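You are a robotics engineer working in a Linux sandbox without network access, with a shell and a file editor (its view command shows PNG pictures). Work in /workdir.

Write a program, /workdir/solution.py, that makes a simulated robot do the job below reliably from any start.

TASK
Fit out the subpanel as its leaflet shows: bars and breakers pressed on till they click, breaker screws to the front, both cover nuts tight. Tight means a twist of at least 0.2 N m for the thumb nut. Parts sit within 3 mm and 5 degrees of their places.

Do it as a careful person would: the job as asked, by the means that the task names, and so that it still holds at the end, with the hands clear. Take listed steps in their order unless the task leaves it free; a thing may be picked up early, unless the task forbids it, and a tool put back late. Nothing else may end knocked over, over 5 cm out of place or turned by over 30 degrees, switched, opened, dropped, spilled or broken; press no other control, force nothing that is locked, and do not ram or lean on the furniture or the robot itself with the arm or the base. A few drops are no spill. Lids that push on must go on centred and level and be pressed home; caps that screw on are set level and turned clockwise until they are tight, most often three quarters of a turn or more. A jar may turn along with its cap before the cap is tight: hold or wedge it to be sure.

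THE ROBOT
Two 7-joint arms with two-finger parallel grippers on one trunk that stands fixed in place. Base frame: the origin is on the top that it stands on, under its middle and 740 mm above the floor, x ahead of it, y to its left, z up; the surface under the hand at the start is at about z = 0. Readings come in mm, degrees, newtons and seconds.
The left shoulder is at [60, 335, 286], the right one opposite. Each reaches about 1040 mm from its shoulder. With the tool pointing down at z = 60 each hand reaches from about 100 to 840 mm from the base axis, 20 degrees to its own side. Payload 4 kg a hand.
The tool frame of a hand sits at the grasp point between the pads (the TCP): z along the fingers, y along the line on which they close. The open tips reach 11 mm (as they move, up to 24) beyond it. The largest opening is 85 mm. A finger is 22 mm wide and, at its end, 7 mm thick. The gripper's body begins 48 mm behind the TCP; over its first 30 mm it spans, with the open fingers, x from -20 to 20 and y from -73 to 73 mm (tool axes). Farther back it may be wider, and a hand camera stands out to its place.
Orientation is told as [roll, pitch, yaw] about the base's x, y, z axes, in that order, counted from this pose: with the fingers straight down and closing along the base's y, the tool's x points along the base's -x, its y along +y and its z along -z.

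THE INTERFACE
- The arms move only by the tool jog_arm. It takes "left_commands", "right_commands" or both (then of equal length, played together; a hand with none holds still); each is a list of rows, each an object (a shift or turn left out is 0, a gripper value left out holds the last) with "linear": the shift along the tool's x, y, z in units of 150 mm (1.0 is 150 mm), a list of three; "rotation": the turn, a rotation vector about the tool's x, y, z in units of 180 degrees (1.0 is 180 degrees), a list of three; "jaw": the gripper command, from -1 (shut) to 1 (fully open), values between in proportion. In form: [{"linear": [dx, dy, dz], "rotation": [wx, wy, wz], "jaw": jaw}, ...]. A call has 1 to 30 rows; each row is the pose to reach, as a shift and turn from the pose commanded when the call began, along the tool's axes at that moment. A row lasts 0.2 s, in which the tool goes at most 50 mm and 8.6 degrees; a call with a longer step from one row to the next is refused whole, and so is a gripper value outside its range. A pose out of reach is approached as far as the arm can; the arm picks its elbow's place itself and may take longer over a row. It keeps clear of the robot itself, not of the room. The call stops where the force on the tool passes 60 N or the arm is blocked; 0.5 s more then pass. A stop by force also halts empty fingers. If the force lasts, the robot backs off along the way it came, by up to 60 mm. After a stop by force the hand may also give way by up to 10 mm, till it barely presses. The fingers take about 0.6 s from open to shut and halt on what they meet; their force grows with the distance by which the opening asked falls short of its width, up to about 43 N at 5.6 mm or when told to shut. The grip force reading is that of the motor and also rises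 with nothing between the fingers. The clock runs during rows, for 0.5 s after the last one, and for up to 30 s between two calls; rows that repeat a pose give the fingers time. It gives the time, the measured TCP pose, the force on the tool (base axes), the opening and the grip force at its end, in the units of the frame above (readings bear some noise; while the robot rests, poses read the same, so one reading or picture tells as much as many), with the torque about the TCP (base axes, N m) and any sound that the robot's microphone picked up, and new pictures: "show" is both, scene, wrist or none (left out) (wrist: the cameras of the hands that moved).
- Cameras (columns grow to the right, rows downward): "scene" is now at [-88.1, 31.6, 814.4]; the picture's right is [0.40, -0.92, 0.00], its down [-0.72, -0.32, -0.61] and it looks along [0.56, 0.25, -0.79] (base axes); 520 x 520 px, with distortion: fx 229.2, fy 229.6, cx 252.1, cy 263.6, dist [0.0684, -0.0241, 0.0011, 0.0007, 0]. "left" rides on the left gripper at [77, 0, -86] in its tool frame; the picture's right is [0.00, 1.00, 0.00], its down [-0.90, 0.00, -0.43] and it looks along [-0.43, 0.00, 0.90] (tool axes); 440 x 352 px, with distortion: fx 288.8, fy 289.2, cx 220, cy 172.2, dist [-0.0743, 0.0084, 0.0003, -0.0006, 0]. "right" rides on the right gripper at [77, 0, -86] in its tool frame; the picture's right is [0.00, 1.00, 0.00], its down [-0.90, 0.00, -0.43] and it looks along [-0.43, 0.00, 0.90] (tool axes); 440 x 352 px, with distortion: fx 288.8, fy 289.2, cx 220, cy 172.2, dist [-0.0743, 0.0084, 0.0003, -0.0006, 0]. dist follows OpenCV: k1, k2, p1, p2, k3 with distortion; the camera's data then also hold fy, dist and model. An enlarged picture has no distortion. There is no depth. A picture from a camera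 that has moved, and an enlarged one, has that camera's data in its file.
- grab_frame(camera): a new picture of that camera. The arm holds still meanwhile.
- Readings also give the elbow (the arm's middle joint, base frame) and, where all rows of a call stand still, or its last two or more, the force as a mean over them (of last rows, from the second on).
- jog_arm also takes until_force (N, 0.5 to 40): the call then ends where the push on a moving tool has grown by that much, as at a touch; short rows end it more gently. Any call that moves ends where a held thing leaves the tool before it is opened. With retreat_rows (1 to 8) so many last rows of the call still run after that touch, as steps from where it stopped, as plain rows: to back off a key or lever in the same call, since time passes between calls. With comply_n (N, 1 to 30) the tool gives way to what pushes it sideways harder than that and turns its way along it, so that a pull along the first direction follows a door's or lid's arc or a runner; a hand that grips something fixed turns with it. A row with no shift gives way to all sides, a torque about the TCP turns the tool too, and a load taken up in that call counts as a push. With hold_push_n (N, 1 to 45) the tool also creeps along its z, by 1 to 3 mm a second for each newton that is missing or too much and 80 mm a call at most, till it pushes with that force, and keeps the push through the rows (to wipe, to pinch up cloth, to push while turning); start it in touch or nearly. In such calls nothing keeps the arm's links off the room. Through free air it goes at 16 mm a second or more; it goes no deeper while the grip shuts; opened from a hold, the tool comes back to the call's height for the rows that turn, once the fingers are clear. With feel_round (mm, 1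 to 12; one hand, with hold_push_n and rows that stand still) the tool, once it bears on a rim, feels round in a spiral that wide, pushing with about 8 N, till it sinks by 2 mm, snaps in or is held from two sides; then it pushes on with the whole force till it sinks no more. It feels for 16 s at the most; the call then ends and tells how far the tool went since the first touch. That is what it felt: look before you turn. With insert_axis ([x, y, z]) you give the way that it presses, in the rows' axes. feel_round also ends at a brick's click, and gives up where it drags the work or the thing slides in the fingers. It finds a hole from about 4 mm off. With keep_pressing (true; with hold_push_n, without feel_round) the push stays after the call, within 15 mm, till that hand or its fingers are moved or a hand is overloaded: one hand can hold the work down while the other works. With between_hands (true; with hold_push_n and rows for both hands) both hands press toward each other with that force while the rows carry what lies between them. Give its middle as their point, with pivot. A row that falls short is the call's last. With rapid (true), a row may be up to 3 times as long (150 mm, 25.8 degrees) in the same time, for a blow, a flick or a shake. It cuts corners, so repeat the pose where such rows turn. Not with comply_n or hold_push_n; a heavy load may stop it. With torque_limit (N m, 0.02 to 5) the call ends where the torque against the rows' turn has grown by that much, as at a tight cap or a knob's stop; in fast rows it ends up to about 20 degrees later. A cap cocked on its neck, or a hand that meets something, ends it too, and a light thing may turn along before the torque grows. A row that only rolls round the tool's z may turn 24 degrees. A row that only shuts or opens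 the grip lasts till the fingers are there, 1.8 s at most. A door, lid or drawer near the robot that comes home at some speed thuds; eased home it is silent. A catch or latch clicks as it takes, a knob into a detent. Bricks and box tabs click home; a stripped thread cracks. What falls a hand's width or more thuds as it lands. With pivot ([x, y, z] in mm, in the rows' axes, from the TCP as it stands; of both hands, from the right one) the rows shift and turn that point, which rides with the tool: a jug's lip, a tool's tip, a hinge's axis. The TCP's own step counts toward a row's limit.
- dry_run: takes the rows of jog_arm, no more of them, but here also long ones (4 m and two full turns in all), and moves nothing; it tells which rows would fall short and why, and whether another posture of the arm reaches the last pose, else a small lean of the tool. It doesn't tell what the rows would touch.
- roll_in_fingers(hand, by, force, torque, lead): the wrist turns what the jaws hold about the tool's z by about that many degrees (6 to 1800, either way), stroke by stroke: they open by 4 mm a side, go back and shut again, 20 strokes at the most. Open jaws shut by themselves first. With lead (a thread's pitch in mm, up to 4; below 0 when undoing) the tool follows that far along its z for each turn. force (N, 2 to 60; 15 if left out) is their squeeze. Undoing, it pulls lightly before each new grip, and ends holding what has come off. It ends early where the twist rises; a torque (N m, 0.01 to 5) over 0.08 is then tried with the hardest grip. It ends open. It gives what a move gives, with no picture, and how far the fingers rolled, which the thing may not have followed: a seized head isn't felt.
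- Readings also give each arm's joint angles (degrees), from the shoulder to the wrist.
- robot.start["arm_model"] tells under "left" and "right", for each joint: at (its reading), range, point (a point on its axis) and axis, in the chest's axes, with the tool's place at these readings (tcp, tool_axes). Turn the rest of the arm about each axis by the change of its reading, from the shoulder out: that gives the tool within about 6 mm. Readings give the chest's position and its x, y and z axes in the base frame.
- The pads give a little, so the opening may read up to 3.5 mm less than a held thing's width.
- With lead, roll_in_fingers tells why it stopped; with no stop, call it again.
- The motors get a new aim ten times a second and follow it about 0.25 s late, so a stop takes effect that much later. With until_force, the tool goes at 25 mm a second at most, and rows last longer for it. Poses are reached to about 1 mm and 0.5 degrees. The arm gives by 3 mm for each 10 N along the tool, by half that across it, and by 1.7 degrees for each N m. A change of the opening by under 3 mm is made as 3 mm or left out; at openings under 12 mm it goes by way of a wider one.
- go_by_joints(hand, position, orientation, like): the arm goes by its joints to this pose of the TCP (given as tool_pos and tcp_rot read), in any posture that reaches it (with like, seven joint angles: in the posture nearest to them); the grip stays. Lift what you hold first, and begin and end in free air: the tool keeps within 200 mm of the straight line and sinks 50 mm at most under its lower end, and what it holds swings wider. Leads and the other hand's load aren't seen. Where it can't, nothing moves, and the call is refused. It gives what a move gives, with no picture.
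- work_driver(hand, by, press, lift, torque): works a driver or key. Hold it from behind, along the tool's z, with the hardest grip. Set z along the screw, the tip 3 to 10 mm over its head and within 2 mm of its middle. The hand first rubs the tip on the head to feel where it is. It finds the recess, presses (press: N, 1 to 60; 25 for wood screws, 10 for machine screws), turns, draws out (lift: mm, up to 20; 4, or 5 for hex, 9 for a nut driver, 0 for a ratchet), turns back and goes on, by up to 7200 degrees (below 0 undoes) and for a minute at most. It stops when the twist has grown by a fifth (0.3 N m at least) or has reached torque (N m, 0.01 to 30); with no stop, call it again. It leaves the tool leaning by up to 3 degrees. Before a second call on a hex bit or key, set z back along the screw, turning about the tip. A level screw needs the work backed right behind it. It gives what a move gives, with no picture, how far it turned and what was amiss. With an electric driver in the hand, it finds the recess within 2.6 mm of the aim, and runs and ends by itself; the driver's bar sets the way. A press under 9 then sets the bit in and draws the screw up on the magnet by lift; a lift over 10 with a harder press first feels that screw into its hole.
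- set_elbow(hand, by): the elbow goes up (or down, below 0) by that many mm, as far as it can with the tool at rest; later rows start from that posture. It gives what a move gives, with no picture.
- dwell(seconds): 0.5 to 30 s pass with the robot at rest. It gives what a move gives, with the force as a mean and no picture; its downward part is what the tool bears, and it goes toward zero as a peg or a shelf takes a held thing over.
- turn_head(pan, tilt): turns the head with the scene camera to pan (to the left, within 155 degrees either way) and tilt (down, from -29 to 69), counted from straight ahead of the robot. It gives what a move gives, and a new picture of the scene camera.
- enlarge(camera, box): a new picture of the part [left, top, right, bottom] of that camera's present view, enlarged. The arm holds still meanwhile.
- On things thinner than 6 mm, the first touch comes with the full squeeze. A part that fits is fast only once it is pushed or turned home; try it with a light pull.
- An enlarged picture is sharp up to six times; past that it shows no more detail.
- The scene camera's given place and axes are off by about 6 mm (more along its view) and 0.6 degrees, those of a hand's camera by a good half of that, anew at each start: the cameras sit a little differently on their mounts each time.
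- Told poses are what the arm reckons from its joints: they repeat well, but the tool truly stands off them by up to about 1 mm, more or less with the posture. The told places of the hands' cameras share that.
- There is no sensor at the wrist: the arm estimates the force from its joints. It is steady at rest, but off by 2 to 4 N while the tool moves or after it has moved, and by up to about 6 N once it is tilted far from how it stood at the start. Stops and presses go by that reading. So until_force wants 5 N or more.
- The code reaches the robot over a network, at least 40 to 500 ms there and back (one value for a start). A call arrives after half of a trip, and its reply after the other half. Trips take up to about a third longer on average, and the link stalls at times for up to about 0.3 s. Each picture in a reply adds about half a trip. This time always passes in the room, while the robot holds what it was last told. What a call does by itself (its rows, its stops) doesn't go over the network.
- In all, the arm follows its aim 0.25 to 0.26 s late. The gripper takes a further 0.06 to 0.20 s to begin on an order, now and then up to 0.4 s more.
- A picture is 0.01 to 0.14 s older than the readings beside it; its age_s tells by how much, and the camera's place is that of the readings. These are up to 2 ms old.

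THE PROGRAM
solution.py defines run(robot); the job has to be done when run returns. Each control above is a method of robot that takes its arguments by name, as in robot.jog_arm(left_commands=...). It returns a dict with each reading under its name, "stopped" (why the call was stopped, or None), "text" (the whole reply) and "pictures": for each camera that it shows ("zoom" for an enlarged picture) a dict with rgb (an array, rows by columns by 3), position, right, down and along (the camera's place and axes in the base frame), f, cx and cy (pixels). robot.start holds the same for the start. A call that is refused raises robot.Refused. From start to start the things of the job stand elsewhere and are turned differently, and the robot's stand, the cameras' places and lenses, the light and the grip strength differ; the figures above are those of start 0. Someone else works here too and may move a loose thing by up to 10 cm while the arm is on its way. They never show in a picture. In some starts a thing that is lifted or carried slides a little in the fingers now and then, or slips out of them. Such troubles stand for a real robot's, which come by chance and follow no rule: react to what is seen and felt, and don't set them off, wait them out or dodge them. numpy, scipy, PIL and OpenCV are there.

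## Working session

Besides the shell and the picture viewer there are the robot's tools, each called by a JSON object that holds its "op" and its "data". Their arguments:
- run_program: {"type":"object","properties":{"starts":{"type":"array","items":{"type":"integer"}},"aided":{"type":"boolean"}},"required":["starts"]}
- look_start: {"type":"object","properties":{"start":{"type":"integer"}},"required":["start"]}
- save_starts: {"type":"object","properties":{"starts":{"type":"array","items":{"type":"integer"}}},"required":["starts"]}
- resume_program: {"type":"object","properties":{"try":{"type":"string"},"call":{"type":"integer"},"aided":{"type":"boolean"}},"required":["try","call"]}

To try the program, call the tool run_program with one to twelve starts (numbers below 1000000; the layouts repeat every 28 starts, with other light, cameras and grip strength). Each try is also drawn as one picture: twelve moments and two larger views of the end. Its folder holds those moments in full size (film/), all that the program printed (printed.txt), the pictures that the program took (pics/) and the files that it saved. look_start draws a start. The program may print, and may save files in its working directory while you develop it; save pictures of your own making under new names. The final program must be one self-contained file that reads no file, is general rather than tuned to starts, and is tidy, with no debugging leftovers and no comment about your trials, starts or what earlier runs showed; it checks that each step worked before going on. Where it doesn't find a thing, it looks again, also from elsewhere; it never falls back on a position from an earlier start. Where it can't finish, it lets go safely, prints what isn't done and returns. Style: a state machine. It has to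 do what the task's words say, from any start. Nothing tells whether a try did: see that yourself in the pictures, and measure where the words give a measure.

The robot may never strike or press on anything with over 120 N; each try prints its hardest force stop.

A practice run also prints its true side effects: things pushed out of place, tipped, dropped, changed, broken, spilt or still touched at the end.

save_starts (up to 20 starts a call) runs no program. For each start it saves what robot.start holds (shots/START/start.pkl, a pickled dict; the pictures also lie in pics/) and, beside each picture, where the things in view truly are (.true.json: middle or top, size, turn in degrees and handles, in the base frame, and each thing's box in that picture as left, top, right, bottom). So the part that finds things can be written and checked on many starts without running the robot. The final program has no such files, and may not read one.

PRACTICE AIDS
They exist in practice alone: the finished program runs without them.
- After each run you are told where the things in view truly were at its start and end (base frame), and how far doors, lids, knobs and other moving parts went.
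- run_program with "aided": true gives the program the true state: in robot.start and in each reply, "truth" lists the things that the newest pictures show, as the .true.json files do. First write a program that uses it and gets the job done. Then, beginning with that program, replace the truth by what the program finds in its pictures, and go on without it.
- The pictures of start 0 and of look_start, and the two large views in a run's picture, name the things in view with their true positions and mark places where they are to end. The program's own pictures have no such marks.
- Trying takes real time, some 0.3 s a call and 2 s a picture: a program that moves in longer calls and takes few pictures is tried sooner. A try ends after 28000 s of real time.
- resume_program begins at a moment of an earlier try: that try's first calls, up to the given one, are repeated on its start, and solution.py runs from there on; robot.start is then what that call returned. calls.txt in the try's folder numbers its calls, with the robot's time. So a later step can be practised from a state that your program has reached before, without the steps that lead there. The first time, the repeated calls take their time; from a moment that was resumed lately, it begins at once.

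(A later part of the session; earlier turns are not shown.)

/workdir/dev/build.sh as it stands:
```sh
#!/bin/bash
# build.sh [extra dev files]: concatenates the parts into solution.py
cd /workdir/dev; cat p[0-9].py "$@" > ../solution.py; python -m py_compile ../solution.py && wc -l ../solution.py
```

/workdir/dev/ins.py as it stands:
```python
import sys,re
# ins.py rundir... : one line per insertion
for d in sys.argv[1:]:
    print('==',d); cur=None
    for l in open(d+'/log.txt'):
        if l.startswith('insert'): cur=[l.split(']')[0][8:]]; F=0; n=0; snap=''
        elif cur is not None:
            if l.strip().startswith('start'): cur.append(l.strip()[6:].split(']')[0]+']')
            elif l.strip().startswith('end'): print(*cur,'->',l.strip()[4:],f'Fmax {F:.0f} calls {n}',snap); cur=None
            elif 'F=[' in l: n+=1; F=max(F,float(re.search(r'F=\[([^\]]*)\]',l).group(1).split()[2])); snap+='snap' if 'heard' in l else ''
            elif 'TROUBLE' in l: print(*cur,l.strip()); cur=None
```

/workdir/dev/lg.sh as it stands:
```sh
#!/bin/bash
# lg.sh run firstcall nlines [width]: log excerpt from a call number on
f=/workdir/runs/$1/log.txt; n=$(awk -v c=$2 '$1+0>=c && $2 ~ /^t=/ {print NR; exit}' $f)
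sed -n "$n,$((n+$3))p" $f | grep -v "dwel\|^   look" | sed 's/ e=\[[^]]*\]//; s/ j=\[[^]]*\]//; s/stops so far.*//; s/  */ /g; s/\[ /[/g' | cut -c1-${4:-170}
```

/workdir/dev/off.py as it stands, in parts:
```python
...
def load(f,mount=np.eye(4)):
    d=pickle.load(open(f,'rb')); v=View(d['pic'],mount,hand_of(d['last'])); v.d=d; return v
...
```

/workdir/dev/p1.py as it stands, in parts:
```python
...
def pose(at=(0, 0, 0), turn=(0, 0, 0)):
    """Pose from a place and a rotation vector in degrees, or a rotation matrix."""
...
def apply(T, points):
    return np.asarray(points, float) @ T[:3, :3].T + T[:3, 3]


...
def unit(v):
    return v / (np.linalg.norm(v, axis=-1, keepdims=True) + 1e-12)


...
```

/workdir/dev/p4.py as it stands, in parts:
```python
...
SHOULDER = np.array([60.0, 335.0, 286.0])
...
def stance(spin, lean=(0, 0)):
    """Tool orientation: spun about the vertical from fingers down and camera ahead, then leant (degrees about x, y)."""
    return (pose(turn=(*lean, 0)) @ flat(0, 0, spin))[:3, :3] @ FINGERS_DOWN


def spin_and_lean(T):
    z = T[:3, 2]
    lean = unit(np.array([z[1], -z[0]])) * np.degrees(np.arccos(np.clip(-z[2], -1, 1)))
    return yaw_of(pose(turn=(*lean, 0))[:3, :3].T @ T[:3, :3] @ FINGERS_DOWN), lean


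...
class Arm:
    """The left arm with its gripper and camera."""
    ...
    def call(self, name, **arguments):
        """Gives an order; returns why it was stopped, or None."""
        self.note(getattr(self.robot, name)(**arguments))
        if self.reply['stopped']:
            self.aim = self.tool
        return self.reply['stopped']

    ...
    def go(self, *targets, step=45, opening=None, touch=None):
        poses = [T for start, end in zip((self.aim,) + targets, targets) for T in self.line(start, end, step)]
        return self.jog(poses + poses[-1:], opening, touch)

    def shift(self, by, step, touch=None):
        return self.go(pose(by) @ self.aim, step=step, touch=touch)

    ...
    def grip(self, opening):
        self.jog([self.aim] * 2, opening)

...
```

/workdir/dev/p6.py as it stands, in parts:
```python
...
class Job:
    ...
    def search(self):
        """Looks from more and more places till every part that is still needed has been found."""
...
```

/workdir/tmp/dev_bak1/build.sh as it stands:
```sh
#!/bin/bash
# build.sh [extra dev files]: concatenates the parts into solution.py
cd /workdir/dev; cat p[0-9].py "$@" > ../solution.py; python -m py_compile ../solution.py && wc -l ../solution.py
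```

View /workdir/tmp/m.png

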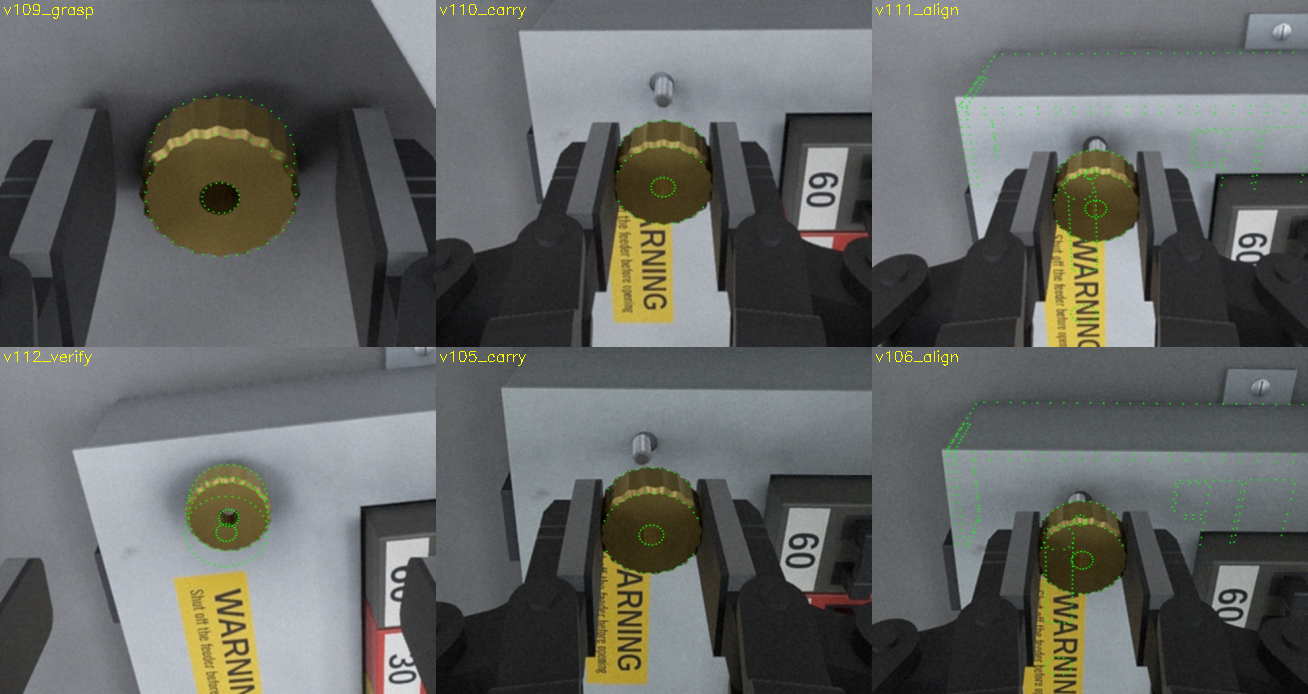

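```bash
cd /workdir; python dev/ins.py runs/020_start1 runs/020_start6 runs/020_start9 | sed 's/  */ /g' | awk '/==/ || !/snap/ || /TROUB/' | grep -v grommet | cut -c1-150; dev/lg.sh 020_start1 176 8 150; dev/lg.sh 020_start1 216 26 150 | grep -v "^choose\|^grasp\|^carry\|^inspect\|take_in";  echo; dev/lg.sh 020_start6 330 27 150; head -40 runs/020_start8/log.txt | grep "box\|mount" | cut -c1-150
```

```text
== runs/020_start1
main #6 [-0.1 -0.1 11.8] -> [ 6.8 -0.4 13.8][ 0.2 -0.7 0.4] Fmax 50 calls 9 
main #6 [ 0.6 0. 13.9] -> [-4. -1.5 14.1][-0.1 1.7 0.1] Fmax 24 calls 6 
main #6 [ 3.2 0.1 14.4] TROUBLE stopped in row 2 (left hand): the force on the tool passed its limit at 62 N (the readings are from after the stop); t
== runs/020_start6
yellow #13 [-4.5 0.6 55.8] TROUBLE stopped in row 10 (left hand): the force on the tool passed its limit at 67 N (the readings are from after the stop
== runs/020_start9
main #6 [ 0.3 -0. 13. ] -> [ 5.5 -0.9 13.4][-0.3 -0.9 -0.1] Fmax 53 calls 9 
main #6 [ 0.3 -0.1 12.3] -> [ 1.6 0. 13.2][0.1 0.7 0. ] Fmax 52 calls 11 
main #6 [-0.3 0.1 13. ] -> [ 0.4 -0.1 13.7][0.1 0.9 0.1] Fmax 52 calls 8 
white #10 [ 0.1 -0.2 12.5] -> [ 1.6 -0.6 14. ][ 0.1 -0.4 0.1] Fmax 20 calls 5 
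white #10 [ 0.5 0.2 12.4] -> [ 2. -1.2 14.3][-0.4 -0.3 -0. ] Fmax 22 calls 6 
white #10 [-0.2 0. 12.8] -> [-0.3 0.3 14.5][-0.2 -0.1 -0.1] Fmax 21 calls 6 
white #10 [-0.1 -0.3 13. ] -> [ 2.9 0.2 15. ][-0.1 -0.3 0.1] Fmax 20 calls 6 
white #10 [-0.1 0.2 13.1] -> [ 3.9 -0.4 14.6][-0.1 -0.6 0. ] Fmax 34 calls 6 
white #10 [-0.2 0.2 12.5] TROUBLE the white won't go home
 177 t=330 jog_7 p=[770.3 107.8 118.7] s=2 l=[0. -15.] F=[-1.8 -1. 0. ] w=85.3 g=0.0 
 confirm main [773.9 108. ] -> main score 0.71 sight 1.00 moved [1.3 -0.8 -0.2][0. -0. 0.8] True 
 take_in v041_inspect 0.8s fallen=False new [] gone [] missing {}
choose [main #6] t=330 effort=6
 plan fit main [775.2 107.2 -0.3] yaw 3 w 44/58 spin 3 lean [0.8 -15. ] to [663.8 192. ]
grasp [main #6] t=330 effort=7
 179 t=332 jog_2 p=[771.9 107.3 118.9] s=3 l=[1. -15.] F=[-1.6 -0.5 0.5] w=58.0 g=0.1 
 180 t=335 jog_12T p=[771.8 107.2 66.5] s=3 l=[1. -15.] F=[-0.4 -0.9 0.8] w=58.0 g=0.1 
 216 t=384 jog_2T p=[664.2 194.4 89.7] s=0 l=[-0. -16.] F=[-1.7 0. 3. ] w=44.1 g=48.0 
 217 t=385 jog_2T p=[663.8 193.7 89.9] s=0 l=[-0. -15.] F=[0.2 0. 4.9] w=44.1 g=47.6 
insert [main #6] t=385 effort=7
 start [3.2 0.1 14.4][-0.1 -0.4 0.1]
 218 t=386 jog_6T p=[662.4 193.3 90.1] s=0 l=[-0. -15.] F=[-0.6 -0.3 1.5] w=44.1 g=48.1 TOUCH 
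 219 t=388 jog_5 p=[663.9 192.7 90.4] s=-0 l=[-0. -15.] F=[-3.6 1.2 12.7] w=44.1 g=48.1 
 220 t=389 jog_4 p=[665.3 192.4 89.9] s=-0 l=[-0. -15.] F=[-4.7 1.7 16.6] w=44.1 g=47.8 
 221 t=391 jog_3 p=[665.7 192.9 89.8] s=-0 l=[-1. -15.] F=[-6.6 2. 20.7] w=44.1 g=47.9 
 222 t=392 jog_2 p=[665. 193.1 79.5] s=-0 l=[-1. -15.] F=[-2.8 0.1 9.9] w=44.1 g=47.6 
 223 t=394 jog_6 p=[665.4 192.7 79.2] s=-0 l=[-0. -15.] F=[-9.1 2. 21.8] w=44.1 g=47.4 
 224 t=396 jog_6 p=[665.5 192.7 79.1] s=-0 l=[-0. -15.] F=[-16.6 4.5 33.8] w=44.1 g=47.4 
 225 t=397 jog_6 p=[665.9 192.5 79.1] s=0 l=[0. -15.] F=[-21.2 3.3 45.5] w=44.1 g=47.8 
 226 t=399 jog_4 p=[666. 192.5 79. ] s=0 l=[-0. -15.] F=[-25.7 4.6 54.1] w=44.1 g=48.2 
 227 t=400 jog_2 p=[665.8 192.9 80.1] s=0 l=[0. -15.] F=[-2.8 0.6 3.3] w=44.1 g=48.0 stopped in row 2 (left hand): the force on the tool passed its li
 TROUBLE stopped in row 2 (left hand): the force on the tool passed its limit at 62 N (the readings are from after the stop); the commanded pose is no
recover [main #6] t=400 effort=10
 228 t=402 jog_5 p=[666. 192.5 153.6] s=0 l=[0. -15.] F=[0.1 -0.6 -1.2] w=44.1 g=47.2 
set_down [main #6] t=402 effort=10
 229 t=406 jog_15 p=[671.8 92. 153. ] s=90 l=[15. -0.] F=[-1.7 -1. -1.4] w=44.1 g=47.4 
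 230 t=411 jog_26T p=[672.6 91.5 68.1] s=90 l=[15. -0.] F=[-0.8 -1.3 1.1] w=44.1 g=47.6 TOUCH 
 231 t=412 jog_2 p=[672.5 91.6 68.1] s=90 l=[15. -0.] F=[-0.4 -1.6 1.3] w=44.1 g=47.6 
 232 t=414 jog_2 p=[672.3 92.7 68.2] s=90 l=[15. -0.] F=[-0.5 -1.5 1.8] w=56.3 g=0.0 
 plan fit main [672.8 97. -0.6] yaw 90 w 44/58 spin 90 lean [-0. 0.] to [663.8 192. ]
 233 t=415 jog_4 p=[672.2 93.1 119.2] s=90 l=[15. -0.] F=[-0.2 -0.7 0.9] w=56.3 g=0.1 
 234 t=416 set_ p=[672.1 92.8 119.2] s=90 l=[15. -0.] F=[-0.7 -1.7 0.3] w=56.3 g=0.0 

 330 t=514 set_ p=[878.8 248.6 149.3] s=11 l=[5. -29.] F=[-2.4 -0.6 -0.3] w=44.0 g=48.9 
 331 t=517 jog_13 p=[488.1 193.9 148.6] s=-1 l=[-1. -30.] F=[-1.3 -0.2 -1. ] w=44.0 g=48.1 
 332 t=518 jog_2 p=[487.8 193.5 160.9] s=-1 l=[-0. -30.] F=[-2.9 -0.1 1. ] w=44.0 g=48.3 
 held yellow change [-0.8 -0.1 -0.4][0. -0. -0.1] supports [0.78, 0.58, 0.53, 0.6]
align [yellow #13] t=518 effort=2
 334 t=522 set_ p=[488.5 193. 161. ] s=-1 l=[-0. -30.] F=[-1.3 -1.4 0. ] w=44.0 g=48.8 
 335 t=523 jog_2 p=[485.4 193. 161.3] s=-1 l=[-0. -30.] F=[-1.2 -0.1 0.7] w=44.0 g=48.4 
 336 t=525 jog_14T p=[484.9 193.5 137.8] s=-1 l=[-0. -30.] F=[-2.3 -1.4 2.7] w=44.0 g=48.5 TOUCH 
 337 t=526 jog_3 p=[484.9 192.9 140.4] s=-1 l=[-0. -30.] F=[-1.4 -1. 0.6] w=44.0 g=47.9 
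 held yellow change [0. -0. -0.2][0.1 -0. 0.1] supports [0.69, 0.72, 0.63, 0.62]
 box support 0.91 change [0.4 0.1 -0.2][-0. 0. 0.1]
 339 t=527 jog_17T p=[485.2 193.7 138. ] s=-1 l=[-0. -30.] F=[-2.9 -0.1 2.9] w=44.0 g=48.3 TOUCH 
insert [yellow #13] t=527 effort=2
 start [-4.5 0.6 55.8][0.3 -0. 0.1]
 340 t=528 jog_16T p=[485. 193.6 137.9] s=-1 l=[-0. -30.] F=[-2.6 -0.5 3.5] w=44.0 g=48.1 TOUCH 
 341 t=530 jog_5 p=[485.1 193.5 137.8] s=-1 l=[-0. -31.] F=[-10.7 -0.2 20.8] w=44.0 g=48.7 
 342 t=531 jog_2 p=[485.8 193.3 137.6] s=-1 l=[-0. -31.] F=[-11.3 0.6 24.2] w=44.0 g=48.3 
 343 t=532 jog_2 p=[486.1 192.9 137.7] s=-1 l=[-0. -31.] F=[-4.7 -0.4 2.2] w=44.0 g=48.2 
 344 t=534 jog_12 p=[486.5 192.2 131.4] s=-0 l=[-0. -33.] F=[-4.4 -0.6 3.4] w=44.0 g=48.1 stopped in row 10 (left hand): the force on the tool passed 
 TROUBLE stopped in row 10 (left hand): the force on the tool passed its limit at 67 N (the readings are from after the stop); the commanded pose is n
recover [yellow #13] t=534 effort=5
 345 t=536 jog_3 p=[486.7 192.3 160.5] s=-0 l=[-0. -33.] F=[-1.6 -0.8 -1.1] w=44.0 g=48.2 
set_down [yellow #13] t=536 effort=5
 346 t=538 jog_9 p=[752.2 276.9 160.9] s=-1 l=[-1. -30.] F=[-0.7 -0.6 0.3] w=44.0 g=48.1 
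 347 t=544 jog_26T p=[751.6 276.6 63.9] s=-1 l=[-1. -30.] F=[0. -0.4 -0.6] w=44.0 g=48.5 
 348 t=545 jog_2 p=[751.1 277.5 63.6] s=-1 l=[-1. -30.] F=[-0.9 0.2 -0.6] w=44.0 g=48.2 
find_box [grommet #1] t=11 effort=0
   look v001_find_box f=267 call 9
   look v002_find_box f=276 call 12
   look v003_find_box f=271 call 15
   look v004_find_box f=269 call 18
   look v005_find_box f=267 call 22
     box support 0.78 change [4.8 4.  1.3][-0.2  0.5 -0.1]
     box support 0.67 change [4.  4.7 1.9][ 0.1 -0.5  0.4]
     box support 0.76 change [0.8 1.2 0.9][-0.1  0.4 -0. ]
     box support 0.69 change [-3.1  3.   1.4][-0.2  0.2 -0. ]
     mount [-3.5  0.7 -1.8][-0.  -0.1  0.6] box [549.1 216.2   3.2][-0.2  0.2 -0.6]
```

```bash
cd /workdir; show(){ awk -v k="$2" -v m=$3 'index($0,k)==1{c++; if(c<=m)p=1} /^(release|align|recover)/{p=0} p' runs/$1/log.txt | sed 's/ j=\[[^]]*\]//; s/stops so far.*//; s/  */ /g; s/\[ /[/g; s/ w=.* g=[0-9.]*//' | cut -c1-130; }; show 020_start1 "insert [main" 1; show 020_start9 "insert [main" 1;  show 020_start9 "insert [white #10" 1; show 020_start4 "insert [main" 1; show 020_start4 "insert [white" 1; grep -h "F=" runs/01[2-4]_start0/printed.txt | awk '{print}' | sed 's/  */ /g' | grep -i "snap" | cut -c1-200 | head -8
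```

```text
insert [main #6] t=349 effort=7
 start [-0.1 -0.1 11.8][-0.2 0.1 0.1]
 191 t=351 jog_5T p=[661.3 193.5 82.9] s=-0 l=[-0. -15.] e=[0. 0. 0.] F=[-2. -0.2 -0.8] TOUCH 
 192 t=353 jog_6 p=[661.6 193.3 82.7] s=-0 l=[-0. -15.] e=[-0.6 0. 7.8] F=[-7.9 0.7 11.4] 
 193 t=355 jog_6 p=[662.8 192.8 82.2] s=-0 l=[-0. -15.] e=[-0.4 -0.3 15.3] F=[-12.2 2.6 22.4] 
 194 t=356 jog_6 p=[664.3 192.7 81.6] s=-0 l=[-0. -15.] e=[0.2 -0.1 22.7] F=[-17. 3.2 32.7] 
 195 t=358 jog_5 p=[665.7 192.7 79.9] s=-0 l=[-0. -16.] e=[0.8 0. 27.4] F=[-20.3 4.5 39.9] 
 196 t=360 jog_4 p=[666. 192.6 79.9] s=-0 l=[-0. -16.] e=[0.7 0.1 31.6] F=[-22.9 5.1 45.7] 
 197 t=361 jog_3 p=[666. 192.6 79.9] s=-0 l=[-0. -16.] e=[0.4 0.1 33.9] F=[-25.1 5.6 50.4] 
 198 t=362 jog_2 p=[666.1 193. 80.8] s=0 l=[0. -16.] e=[0.1 0.4 0.9] F=[-3.4 0.1 3.2] 
 199 t=364 jog_5 p=[666.7 192.6 95.5] s=0 l=[-0. -16.] e=[0.7 0. 0.1] F=[-0.1 -1.4 -0.2] 
 end [6.8 -0.4 13.8][0.2 -0.7 0.4]
insert [main #6] t=377 effort=2
 start [0.3 -0. 13. ][-0.1 -0.1 -0. ]
 196 t=379 jog_5T p=[662.3 192.6 82.1] s=0 l=[0. -10.] e=[0.4 0.2 4.9] F=[-1.3 -0.2 5.6] 
 197 t=381 jog_6 p=[662.5 192.5 82. ] s=0 l=[0. -10.] e=[-0.3 0.3 12.8] F=[-7.8 1.5 18. ] 
 198 t=383 jog_6 p=[664.9 192.2 81. ] s=0 l=[0. -10.] e=[1.2 0.2 19.8] F=[-11. 2.5 29.1] 
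 199 t=385 jog_6 p=[665.8 192.1 80.3] s=0 l=[0. -11.] e=[1.1 0.3 27.1] F=[-17.3 4.3 39.5] 
 200 t=386 jog_4 p=[666.5 192.1 79.4] s=0 l=[0. -11.] e=[1.2 0.4 31.1] F=[-19.9 5.1 44.7] 
 201 t=388 jog_3 p=[666.6 192.2 79.4] s=0 l=[0. -11.] e=[1. 0.6 34.4] F=[-24.4 5.5 51.1] 
 202 t=389 jog_2 p=[666.6 192.2 79.4] s=0 l=[0. -11.] e=[0.8 0.7 35.9] F=[-25.1 5.7 52.7] 
 203 t=390 jog_2 p=[666.5 192.5 80.4] s=0 l=[0. -11.] e=[-0.1 0.3 1. ] F=[-2. -0.5 1.7] 
 204 t=392 jog_5 p=[666.3 191.9 93.9] s=0 l=[0. -11.] e=[-0.3 -0.3 -0.2] F=[0.9 -0.1 -0.8] 
 end [5.5 -0.9 13.4][-0.3 -0.9 -0.1]
insert [white #10] t=601 effort=2
 start [0.1 -0.2 12.5][0. -0.1 0.1]
 329 t=602 jog_5T p=[547.4 192.5 102.1] s=0 l=[-0. -30.] e=[0. 0. 0.] F=[0.3 -0.7 0.8] TOUCH 
 330 t=604 jog_5 p=[548.2 192. 101.9] s=0 l=[-0. -30.] e=[0.1 -0.3 6.3] F=[-2. 0.2 11.2] 
 331 t=605 jog_3 p=[548.3 192. 101.8] s=0 l=[0. -30.] e=[-0.2 -0.2 9.5] F=[-5.9 2.4 20.4] 
 332 t=606 jog_2 p=[547.7 192.9 101.8] s=0 l=[0. -30.] e=[-0.6 0.9 0. ] F=[2. -1. 1.4] 
 333 t=608 jog_3 p=[547.7 192.1 106.1] s=0 l=[0. -30.] e=[-0.6 0.1 -0.6] F=[0.4 0.4 0.2] 
 end [1.6 -0.6 14. ][0.1 -0.4 0.1]
insert [main #6] t=338 effort=2
 start [0.1 -0.2 12.8][-0.1 -0.1 0.1]
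 195 t=340 jog_5T p=[662.3 192.8 82.3] s=0 l=[0. -5.] e=[0.5 -0.5 4.7] F=[-1.7 -0.9 4.1] 
 196 t=341 jog_6 p=[662.7 192.6 82.2] s=0 l=[0. -5.] e=[0. -0.5 12.6] F=[-8.8 0.4 18.2] 
 197 t=343 jog_6 p=[662.4 193.1 80.6] s=0 l=[0. -5.] e=[-1.2 0.3 19. ] F=[-13.5 3.1 27.5] heard: snap
 end [1. -0.3 -0.2][-0.1 -0.3 0. ]
insert [white #10] t=466 effort=2
 start [-0. -0.2 12.1][-0.1 -0.2 0.1]
 278 t=468 jog_5T p=[545.8 193.4 83.4] s=0 l=[0. -30.] e=[0. 0. 0.] F=[-1.3 -0.7 0.7] TOUCH 
 279 t=470 jog_6 p=[546.3 193.3 83.2] s=-0 l=[-0. -30.] e=[-0.4 0.2 7.8] F=[-7.7 1. 17.1] 
 280 t=471 jog_6 p=[546.2 193.5 81.7] s=0 l=[-0. -31.] e=[-1.4 0.6 14.3] F=[-14.3 2.1 29.9] heard: snap
 end [1.6 -0.1 -0.4][-0.2 -1. -0.2]
press: t=135.7 p=[663.7, 192.3, 80.0] r=[-0.3, -0.2, 179.9] F=[-6.7, 1.7, 23.7] M=[0.09, 0.66, 0.29] w=43.9 g=43.4 stop=None heard: snap
press: t=180.5 p=[617.7, 192.5, 81.8] r=[-0.2, 20.2, -180.0] F=[-18.1, 2.4, 25.3] M=[0.14, 0.42, 0.1] w=43.9 g=43.1 stop=None heard: snap
```

```bash
cd /workdir/dev; cat > t19.py <<'E'
from off import *
import re
s=pickle.load(open('../shots/0/start.pkl','rb'))['arm_model']['left']
def fk(q):
    T=np.eye(4); A=[];P=[]
    for a,p,q0,qq in zip(s['axis'],s['point'],s['at'],q):
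        A.append(T[:3,:3]@a); P.append(apply(T,p))
        T=T@pose(p)@pose(turn=np.array(a)*(qq-q0))@pose(-np.array(p))
    return np.array(A),np.array(P),apply(T,s['tcp'])
D=[]
for f in glob.glob('../runs/020_*/log.txt'):
    st=''
    for l in open(f):
        if not l.startswith(' '): st=l.split()[0]; prev=None
        m=re.search(r'p=\[([^\]]*)\].*l=\[([^\]]*)\] e=\[([^\]]*)\] F=\[([^\]]*)\].*j=(\[[^\]]*\])',l)
        if m and st=='insert':
            p,le,e,F=(np.array(m.group(k).split(),float) for k in (1,2,3,4)); q=eval(m.group(5))
            if F[2]>20 and e[2]>8:
                A,P,t=fk(q); J=np.cross(A,t-P).T; D.append((J,e,F,p,le))
print(len(D))
def res(c): return np.concatenate([np.linalg.solve(J@np.diag(np.exp(c[[0,0,1,1,2,2,2]])*1e-6)@J.T,e)-F for J,e,F,_,_ in D])
r=least_squares(res,np.zeros(3),loss='soft_l1',f_scale=3); print(np.exp(r.x),np.abs(r.fun).reshape(-1,3).mean(0))
seen=set()
for J,e,F,p,le in D:
    key=(round(p[0]/80),round(p[1]/80),round(le[1]/15))
    if key in seen: continue
    seen.add(key); C=J@np.diag(np.exp(r.x[[0,0,1,1,2,2,2]])*1e-6)@J.T; u=unit((p-SHOULDER)*(1,1,0)); v=np.cross((0,0,1),u)
    print(p.round(),le,'F',F,'pred',np.linalg.solve(C,e).round(),'Czz %.2f ff %.2f Cuu %.2f Cvv %.2f'%(C[2,2],u@C[:,2]/C[2,2],u@C@u,v@C@v))
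E
python t19.py | sort | cut -c1-170
```

```text
149
[      3.24 6082710.74       0.  ] [3.41 2.29 3.83]
[440. 303.  63.] [0. 0.] F [-7.9  3.8 25.6] pred [-9.  2. 33.] Czz 145122.28 ff 3.74 Cuu 2053218.96 Cvv 1162243.50
[482. 270.  51.] [ -0. -10.] F [-10.6   0.7  29. ] pred [-12.   2.  38.] Czz 211513.08 ff 3.15 Cuu 2104657.85 Cvv 1421438.86
[484. 268.  50.] [-0.  0.] F [-11.5   0.5  33.9] pred [-12.   2.  38.] Czz 189140.47 ff 3.23 Cuu 1975413.30 Cvv 1425601.17
[489. 193.  82.] [ -0. -31.] F [-11.7   3.4  33.3] pred [-15.   3.  36.] Czz 323800.55 ff 2.42 Cuu 1910803.73 Cvv 1505478.74
[517. 193.  80.] [-0.  0.] F [-16.6   2.9  35.1] pred [-15.  -6.  31.] Czz 401622.37 ff 1.56 Cuu 1442002.79 Cvv 1237055.84
[551. 304.  63.] [ 0. -0.] F [-5.3 -0.1 23. ] pred [-8.  6. 21.] Czz 355450.78 ff 1.88 Cuu 1619082.09 Cvv 1430245.77
[567. 192.  82.] [  0. -26.] F [-13.3   4.5  29.9] pred [-16.   2.  30.] Czz 514307.14 ff 1.87 Cuu 1850165.40 Cvv 1818532.23
[591. 193.  81.] [  0. -10.] F [-13.9   2.7  32.4] pred [-15.   4.  30.] Czz 478083.53 ff 1.87 Cuu 1662925.75 Cvv 1844796.42
[592. 192.  81.] [ 0. -4.] F [-11.6   3.5  29.5] pred [-13.   4.  26.] Czz 419315.31 ff 1.94 Cuu 1586632.69 Cvv 1775488.80
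[611. 268.  51.] [  0. -15.] F [-16.6   0.   29.4] pred [-13.   2.  27.] Czz 456796.84 ff 1.99 Cuu 1816486.87 Cvv 1970663.65
[614. 268.  49.] [0. 0.] F [-15.    1.4  29.2] pred [-11.   2.  25.] Czz 354179.31 ff 2.12 Cuu 1591517.74 Cvv 1799867.59
[617. 268.  50.] [-0. 10.] F [-15.7   1.5  30.7] pred [-10.   3.  23.] Czz 282612.02 ff 2.16 Cuu 1348423.37 Cvv 1576016.01
[660. 303.  63.] [-0.  0.] F [-14.    0.8  30.3] pred [-13.   2.  23.] Czz 429026.15 ff 1.77 Cuu 1366653.76 Cvv 1747503.20
[662. 193.  81.] [ 0. -5.] F [-13.5   3.1  27.5] pred [-15.   3.  25.] Czz 544650.48 ff 1.58 Cuu 1368174.28 Cvv 1878642.81
[665. 192.  81.] [  0. -10.] F [-11.    2.5  29.1] pred [-15.   4.  25.] Czz 578100.87 ff 1.59 Cuu 1456734.18 Cvv 1975310.18
[697. 257.  99.] [-0. -0.] F [-7.1  1.2 20.1] pred [-9.  1. 13.] Czz 517232.66 ff 1.46 Cuu 1109409.28 Cvv 1629343.15
```

```bash
cd /workdir/dev; sed -n '196,198p' ../runs/020_start4/calls.txt; sed -n '513,515p' ../runs/020_start8/calls.txt; cat > x6.py <<'E'

np.set_printoptions(suppress=True,linewidth=220,precision=1)
def run(robot):
    a=Arm(robot)
    def show(t): 
        s,l=spin_and_lean(a.tool); print(t,f"t={a.reply['time']:.0f} p={a.tool[:3,3]} s={s:.0f} l={l.round()} e={(a.tool-a.aim)[:3,3]} F={a.force} M={np.round(a.reply['left_wrist_torque'],2).tolist()} j={np.round(a.reply['left_joint angles']).astype(int).tolist()}")
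    if a.reply['time']<500:
        a.aim=pose((1.2,-.3,-19))@a.tool; show('0')
        u=unit((a.tool[:3,3]-SHOULDER)*(1,1,0))
        for k in range(5): a.shift(-2.5*u,2); show('in')
        a.go(a.tool,step=4); show('unload')
        for k in range(4): a.shift(6*(-0.5*u-(0,0,1)),2); show('ff')
        a.go(a.tool,step=4); a.grip(53); a.shift((0,0,120),20)
        for T in [pose((950,150,170),stance(-23,(-21,-51))),pose((720,370,160),stance(-23,(-21,-51))),pose((725,366,160),stance(0))]: a.go(T); show('go')
        for T in [pose((560,335,280),stance(0))]:
            r=Rotation.from_matrix(T[:3,:3]@np.diag([-1.,1,-1])).as_euler('xyz',degrees=True)
            try:
                print(a.call('go_by_joints',hand='left',position=T[:3,3].tolist(),orientation=r.tolist(),like=[0,30,0,80,0,70,0])); a.aim=T; show('joints'); print(a.reply['text'][:200])
            except robot.Refused as e: print('refused',e)
        a.shift((0,0,-30),20); show('down')
        for T in [pose((950,150,170),stance(-23,(-21,-51))),pose((720,370,160),stance(-23,(-21,-51)))]: a.go(T); show('go')
        for T in [pose((560,335,280),stance(0))]:
            try:
                print(a.call('go_by_joints',hand='left',position=T[:3,3].tolist(),orientation=r.tolist(),like=[0,30,0,80,0,70,0])); a.aim=T; show('joints')
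            except robot.Refused as e: print('refused',e)
        return
    home=a.tool
    for off in [(0,0),(0,-2),(3,-2),(-3,-2),(0,-5)]:
        a.go(pose((*off,0))@home,step=3); show(f'start {off}')
        r=a.call('jog_arm',left_commands=[{}]*3,hold_push_n=8,feel_round=4); a.aim=a.tool; show('felt'); print('   ',r,'|',[l for l in a.reply['text'].split('\n') if not l.startswith(('left_','right_','chest','head','time'))])
        a.call('dwell',seconds=0.5); show('dwell')
        a.shift((0,0,home[2,3]-a.tool[2,3]),3); show('up')
E
./build.sh x6.py
```

```text
196 341.4 s jog_arm
197 343.2 s jog_arm
198 344.3 s jog_arm
513 874.9 s enlarge
514 876.2 s jog_arm
515 877.9 s jog_arm
1566 ../solution.py
```

{"op": "resume_program", "data": {"try": "020_start4", "call": 197}}

```text
start 4: the program ran to its end; ended at 388 s after 23 calls; force stops 0; side effects: none; picture: runs/021_start4/film.png
truly, at the start (base frame, mm): cable grommet middle [740.0, 348.0, 14.0], turned -172.0 degrees; cable grommet middle [639.0, 404.0, 14.0], turned 154.0 degrees; cable grommet middle [517.0, 431.0, 14.0], turned -158.0 degrees; subpanel cover middle [257.0, 259.0, 12.0], turned -96.0 degrees; neutral bar middle [463.0, 335.0, 12.0], turned -169.0 degrees; ground bar middle [597.0, 329.0, 12.0], turned 166.0 degrees; main breaker middle [735.0, 102.0, 34.0], turned 155.0 degrees; red double breaker middle [854.0, 373.0, 34.0], turned 166.0 degrees; yellow breaker middle [884.0, 255.0, 34.0], turned -179.0 degrees; yellow breaker middle [790.0, 354.0, 34.0], turned 168.0 degrees; white breaker middle [979.0, 101.0, 34.0], turned 164.0 degrees; blue breaker middle [796.0, 255.0, 34.0], turned -170.0 degrees; white breaker middle [924.0, 351.0, 34.0],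 turned 178.0 degrees; yellow breaker middle [842.0, 111.0, 34.0], turned -177.0 degrees; blue breaker middle [959.0, 197.0, 34.0], turned -166.0 degrees; blue breaker middle [914.0, 122.0, 34.0], turned -179.0 degrees
truly, at the end (base frame, mm): cable grommet middle [440.0, 304.0, 42.0], turned -180.0 degrees; cable grommet middle [550.0, 303.0, 42.0], turned -180.0 degrees; cable grommet middle [660.0, 303.0, 42.0], turned -180.0 degrees; subpanel cover middle [257.0, 259.0, 12.0], turned -96.0 degrees; neutral bar middle [615.0, 268.0, 34.0], turned 180.0 degrees; ground bar middle [485.0, 268.0, 34.0], turned 0.0 degrees; main breaker middle [664.0, 193.0, 48.0], turned 180.0 degrees; red double breaker middle [854.0, 373.0, 34.0], turned 166.0 degrees; yellow breaker middle [884.0, 255.0, 34.0], turned -179.0 degrees; yellow breaker middle [790.0, 354.0, 34.0], turned 168.0 degrees; white breaker middle [979.0, 101.0, 34.0], turned 164.0 degrees; blue breaker middle [796.0, 255.0, 34.0], turned -170.0 degrees; white breaker middle [924.0, 351.0, 34.0], turned 178.0 degrees; yellow breaker middle [842.0, 111.0, 34.0], turned -177.0 degrees; blue breaker middle [959.0, 197.0, 34.0], turned -166.0 degrees; blue breaker middle [914.0, 122.0, 34.0], turned -179.0 degrees
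5  1.3 23.6] M=[0.18, 0.52, -0.04] j=[15, 50, 3, 72, -1, 52, -12]
in t=348 p=[662.1 193.2  80.7] s=0 l=[ 0. -6.] e=[ 5.8 -1.3 18.9] F=[-0.6  0.6 21.9] M=[0.16, 0.53, -0.04] j=[15, 50, 3, 73, -1, 52, -12]
in t=349 p=[662.  193.2  80.6] s=0 l=[ 0. -6.] e=[ 8.1 -1.9 18.8] F=[ 5.1 -1.1 19.7] M=[0.14, 0.47, -0.03] j=[15, 50, 3, 73, -1, 51, -12]
in t=351 p=[661.9 193.2  80.6] s=0 l=[ 0. -6.] e=[10.5 -2.5 18.8] F=[ 8.8 -2.4 18.6] M=[0.27, 0.35, 0.08] j=[15, 49, 3, 74, -1, 51, -13]
unload t=353 p=[662.  193.2  80.6] s=0 l=[ 0. -6.] e=[0.1 0.  0. ] F=[-1.1 -0.3 -0.1] M=[0.17, -0.15, 0.06] j=[15, 49, 3, 74, -1, 51, -13]
ff t=354 p=[662.  193.2  80.6] s=0 l=[ 0. -6.] e=[ 3.  -0.7  6. ] F=[ 2.1 -1.7  5.6] M=[0.25, 0.13, 0.06] j=[15, 49, 3, 74, -1, 51, -13]
ff t=356 p=[661.9 193.2  80.6] s=0 l=[ 0. -6.] e=[ 5.8 -1.4 12. ] F=[ 3.  -1.6 13. ] M=[0.31, 0.37, 0.07] j=[15, 49, 3, 74, -1, 51, -13]
ff t=358 p=[662.1 193.2  80.6] s=0 l=[ 0. -7.] e=[ 9.  -2.1 18. ] F=[ 5.5 -2.2 19.6] M=[0.33, 0.42, 0.09] j=[15, 49, 3, 74, -1, 50, -13]
ff t=359 p=[661.9 193.2  80.4] s=-0 l=[-0. -8.] e=[11.7 -2.8 23.8] F=[ 6.3 -2.8 27.1] M=[0.34, 0.28, 0.08] j=[15, 49, 3, 75, -1, 48, -13]
go t=368 p=[950.9 151.1 168.5] s=-23 l=[-21. -50.] e=[ 0.9  1.1 -1.5] F=[-1.4 -1.2  0.6] M=[0.08, 0.24, 0.19] j=[0, 65, -20, 50, -2, 14, 24]
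go t=371 p=[720.5 370.3 158.1] s=-23 l=[-21. -50.] e=[ 0.5  0.3 -1.9] F=[-2.2 -1.7  0.4] M=[0.18, -0.15, 0.29] j=[-48, 54, -49, 104, 13, -7, 38]
go t=374 p=[726.  365.9 159.1] s=-0 l=[0. 0.] e=[ 1.  -0.1 -0.9] F=[ 0.8 -1.3  0.1] M=[0.12, 0.27, 0.09] j=[-6, 58, -10, 40, 9, 83, 0]
None
joints t=377 p=[559.7 335.2 279.8] s=0 l=[-0. -0.] e=[-0.3  0.2 -0.2] F=[ 1.8 -1.9  0.5] M=[0.3, 0.34, -0.18] j=[-1, 27, -1, 76, 0, 77, 1]
time: 376.6
left_tool_pos: [559.7, 335.2, 279.8]
left_tcp_rot: [0.1, 0.0, -180.0]
left_force: [1.8, -1.9, 0.5]
left_wrist_torque: [0.3, 0.34, -0.18]
left_width: 53.1
left_gripper_force: 0.1
left_joint
down t=378 p=[560.5 335.2 249.9] s=-0 l=[-0. -0.] e=[ 0.5  0.2 -0.1] F=[-1.7 -0.6  1.1] M=[-0.12, -0.21, 0.2] j=[-1, 28, -1, 79, 0, 72, 0]
go t=381 p=[950.4 150.9 169.5] s=-23 l=[-21. -51.] e=[ 0.4  0.9 -0.5] F=[-2.6 -2.   1.4] M=[0.0, 0.08, 0.33] j=[0, 65, -20, 51, -3, 12, 26]
go t=383 p=[720.  370.3 160.7] s=-23 l=[-21. -51.] e=[0.  0.3 0.7] F=[-1.3 -1.9  0.3] M=[0.15, -0.01, 0.4] j=[-49, 54, -50, 105, 13, -8, 38]
None
joints t=388 p=[559.9 335.  280.4] s=0 l=[-0. -0.] e=[-0.1  0.   0.4] F=[ 0.9 -0.5 -0.8] M=[-0.06, -0.01, -0.05] j=[-2, 27, -2, 76, 1, 77, 0]
```

{"op": "resume_program", "data": {"try": "020_start8", "call": 514}}

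```text
start 8: the program ran to its end; ended at 933 s after 22 calls; force stops 0; side effects: subpanel nut1 is still touched; picture: runs/022_start8/film.png
truly, at the start (base frame, mm): cable grommet middle [699.0, 352.0, 14.0], turned -144.0 degrees; cable grommet middle [656.0, 406.0, 14.0], turned -158.0 degrees; cable grommet middle [532.0, 435.0, 14.0], turned -169.0 degrees; subpanel cover middle [269.0, 269.0, 12.0], turned -94.0 degrees; neutral bar middle [467.0, 330.0, 12.0], turned 177.0 degrees; ground bar middle [596.0, 325.0, 12.0], turned 167.0 degrees; main breaker middle [793.0, 152.0, 34.0], turned -171.0 degrees; red double breaker middle [857.0, 381.0, 34.0], turned 171.0 degrees; yellow breaker middle [910.0, 269.0, 34.0], turned -177.0 degrees; yellow breaker middle [799.0, 356.0, 34.0], turned -180.0 degrees; white breaker middle [1007.0, 253.0, 34.0], turned 173.0 degrees; blue breaker middle [751.0, 263.0, 34.0], turned -175.0 degrees; white breaker middle [931.0, 400.0, 34.0], turned -178.0 degrees; yellow breaker middle [865.0, 152.0, 34.0], turned 165.0 degrees; blue breaker middle [958.0, 275.0, 34.0], turned -174.0 degrees; blue breaker middle [920.0, 164.0, 34.0], turned 175.0 degrees
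truly, at the end (base frame, mm): cable grommet middle [660.0, 303.0, 42.0], turned -180.0 degrees; subpanel cover middle [550.0, 214.0, 68.0], turned 180.0 degrees; main breaker middle [664.0, 193.0, 48.0], turned 180.0 degrees; red double breaker middle [626.0, 193.0, 48.0], turned 180.0 degrees; yellow breaker middle [502.0, 193.0, 48.0], turned 180.0 degrees; yellow breaker middle [598.0, 193.0, 48.0], turned 180.0 degrees; white breaker middle [522.0, 193.0, 48.0], turned 180.0 degrees; blue breaker middle [541.0, 193.0, 48.0], turned 180.0 degrees; white breaker middle [560.0, 193.0, 48.0], turned 180.0 degrees; yellow breaker middle [579.0, 193.0, 48.0], turned 180.0 degrees; blue breaker middle [464.0, 193.0, 48.0], turned 180.0 degrees; blue breaker middle [483.0, 193.0, 48.0], turned 180.0 degrees; yellow breaker middle [445.0, 193.0, 48.0], turned 180.0 degrees; blank filler middle [426.0, 193.0, 43.0], turned 180.0 degrees; thumb nut middle [481.0, 401.0, 8.0], turned -170.0 degrees; thumb nut middle [703.0, 250.0, 84.0], turned 163.0 degrees
ain, or is held from two sides; the commanded pose is now the measured one | ["left joints allow a turn about the tool's z of: [210.0, -180.0]", 'the left tool went since the first touch: [2.9, -3.7, -5.4]', 'stopped in row 3 (left hand): it sank and bears again, or is held from two sides; the commanded pose is now the measured one']
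dwell t=908 p=[702.3 253.9  88.9] s=1 l=[ 0. -0.] e=[0. 0. 0.] F=[ 0.2  0.5 -0.1] M=[-0.2, 0.21, 0.07] j=[1, 58, -15, 54, 14, 69, -14]
up t=909 p=[702.5 253.9 100.6] s=1 l=[ 0. -0.] e=[ 0.2  0.  -0.3] F=[-0.2 -0.3 -2.3] M=[0.07, -0.07, -0.3] j=[1, 58, -15, 53, 14, 70, -14]
start (-3, -2) t=911 p=[693.8 258.1 100.5] s=1 l=[ 0. -0.] e=[ 0.4  0.1 -0.4] F=[ 1.1 -1.1 -2.8] M=[0.44, 0.19, 0.01] j=[0, 56, -15, 56, 14, 69, -14]
felt t=918 p=[694.3 261.4  88.9] s=0 l=[-0. -0.] e=[0. 0. 0.] F=[ 1.  -0.9 -0.5] M=[0.11, 0.25, -0.01] j=[0, 57, -15, 57, 14, 67, -14]
    stopped in row 3 (left hand): it sank and bears again, or is held from two sides; the commanded pose is now the measured one | ["left joints allow a turn about the tool's z of: [210.0, -190.0]", 'the left tool went since the first touch: [0.3, 3.0, -5.1]', 'stopped in row 3 (left hand): it sank and bears again, or is held from two sides; the commanded pose is now the measured one']
dwell t=919 p=[694.3 261.4  88.9] s=0 l=[-0. -0.] e=[0. 0. 0.] F=[ 0.8 -0.8 -0.4] M=[0.13, 0.26, -0.01] j=[0, 57, -15, 57, 14, 67, -14]
up t=921 p=[694.3 261.2 101. ] s=0 l=[-0. -0.] e=[ 0.  -0.2  0.1] F=[ 0.6 -0.3 -2.9] M=[0.14, 0.2, -0.25] j=[0, 56, -15, 56, 13, 69, -14]
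start (0, -5) t=922 p=[696.2 255.1 100.4] s=0 l=[0. 0.] e=[-0.2  0.1 -0.5] F=[ 0.5  0.3 -2.8] M=[-0.1, 0.3, 0.03] j=[1, 57, -15, 55, 13, 70, -14]
felt t=930 p=[699.2 251.5  88.4] s=0 l=[ 1. -0.] e=[0. 0. 0.] F=[1.  0.7 0. ] M=[0.16, 0.21, -0.07] j=[2, 58, -14, 55, 14, 68, -15]
    stopped in row 3 (left hand): it sank and bears again, or is held from two sides; the commanded pose is now the measured one | ["left joints allow a turn about the tool's z of: [210.0, -180.0]", 'the left tool went since the first touch: [2.1, -3.4, -5.4]', 'stopped in row 3 (left hand): it sank and bears again, or is held from two sides; the commanded pose is now the measured one']
dwell t=931 p=[699.2 251.5  88.4] s=0 l=[ 1. -0.] e=[0. 0. 0.] F=[ 0.7  0.4 -0.8] M=[0.15, 0.19, -0.06] j=[2, 58, -14, 55, 14, 68, -15]
up t=933 p=[699.9 251.3 100.7] s=0 l=[ 1. -0.] e=[ 0.7 -0.2 -0.2] F=[-0.4 -1.1 -2.3] M=[0.32, 0.1, -0.32] j=[2, 57, -14, 54, 14, 70, -15]
```

```bash
cd /workdir; head -3 runs/021_start4/printed.txt | cut -c1-130; grep -v "^dwell\|^up" runs/022_start8/printed.txt | sed 's/M=.*//; s/; the commanded[^|]*|//; s/"left joints[^"]*", //; s/, .stopped in.*//' | cut -c1-200
```

```text
0 t=344 p=[662.4 193.1  80.8] s=0 l=[ 0. -6.] e=[-1.2  0.3 19. ] F=[-16.8   3.7  29.6] M=[0.08, 0.17, 0.02] j=[15, 50, 3, 72, -1, 
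in t=346 p=[662.3 193.1  80.8] s=0 l=[ 0. -6.] e=[ 1.1 -0.3 19. ] F=[-11.2   3.1  26.9] M=[0.15, 0.51, 0.03] j=[15, 50, 3, 72, -1,
in t=347 p=[662.2 193.2  80.7] s=0 l=[ 0. -6.] e=[ 3.5 -0.7 18.9] F=[-5.5  1.3 23.6] M=[0.18, 0.52, -0.04] j=[15, 50, 3, 72, -1, 5
start (0, 0) t=879 p=[696.4 260.  100.9] s=0 l=[ 0. -0.] e=[0. 0. 0.] F=[ 0.3 -0.8  0. ] 
felt t=884 p=[694.6 261.5  89.5] s=0 l=[-0. -1.] e=[0. 0. 0.] F=[ 1.2 -1.4 -0.3] 
    stopped in row 3 (left hand): it sank and bears again, or is held from two sides ['the left tool went since the first touch: [-2.7, 1.3, -5.7]'
start (0, -2) t=888 p=[696.2 258.5 100.9] s=0 l=[-0. -0.] e=[-0.2  0.5  0. ] F=[-0.3  0.1 -2.2] 
felt t=895 p=[694.3 261.4  89. ] s=-0 l=[-1. -0.] e=[0. 0. 0.] F=[ 0.6 -1.7 -1. ] 
    stopped in row 3 (left hand): it sank and bears again, or is held from two sides ['the left tool went since the first touch: [-2.5, 3.2, -5.3]'
start (3, -2) t=899 p=[699.5 258.1 100.9] s=1 l=[-0. -0.] e=[0.1 0.1 0. ] F=[ 0.   1.  -2.2] 
felt t=906 p=[702.3 253.9  88.9] s=1 l=[ 0. -0.] e=[0. 0. 0.] F=[0.5 0.2 0.2] 
    stopped in row 3 (left hand): it sank and bears again, or is held from two sides ['the left tool went since the first touch: [2.9, -3.7, -5.4]'
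start (-3, -2) t=911 p=[693.8 258.1 100.5] s=1 l=[ 0. -0.] e=[ 0.4  0.1 -0.4] F=[ 1.1 -1.1 -2.8] 
felt t=918 p=[694.3 261.4  88.9] s=0 l=[-0. -0.] e=[0. 0. 0.] F=[ 1.  -0.9 -0.5] 
    stopped in row 3 (left hand): it sank and bears again, or is held from two sides ['the left tool went since the first touch: [0.3, 3.0, -5.1]'
start (0, -5) t=922 p=[696.2 255.1 100.4] s=0 l=[0. 0.] e=[-0.2  0.1 -0.5] F=[ 0.5  0.3 -2.8] 
felt t=930 p=[699.2 251.5  88.4] s=0 l=[ 1. -0.] e=[0. 0. 0.] F=[1.  0.7 0. ] 
    stopped in row 3 (left hand): it sank and bears again, or is held from two sides ['the left tool went since the first touch: [2.1, -3.4, -5.4]'
```

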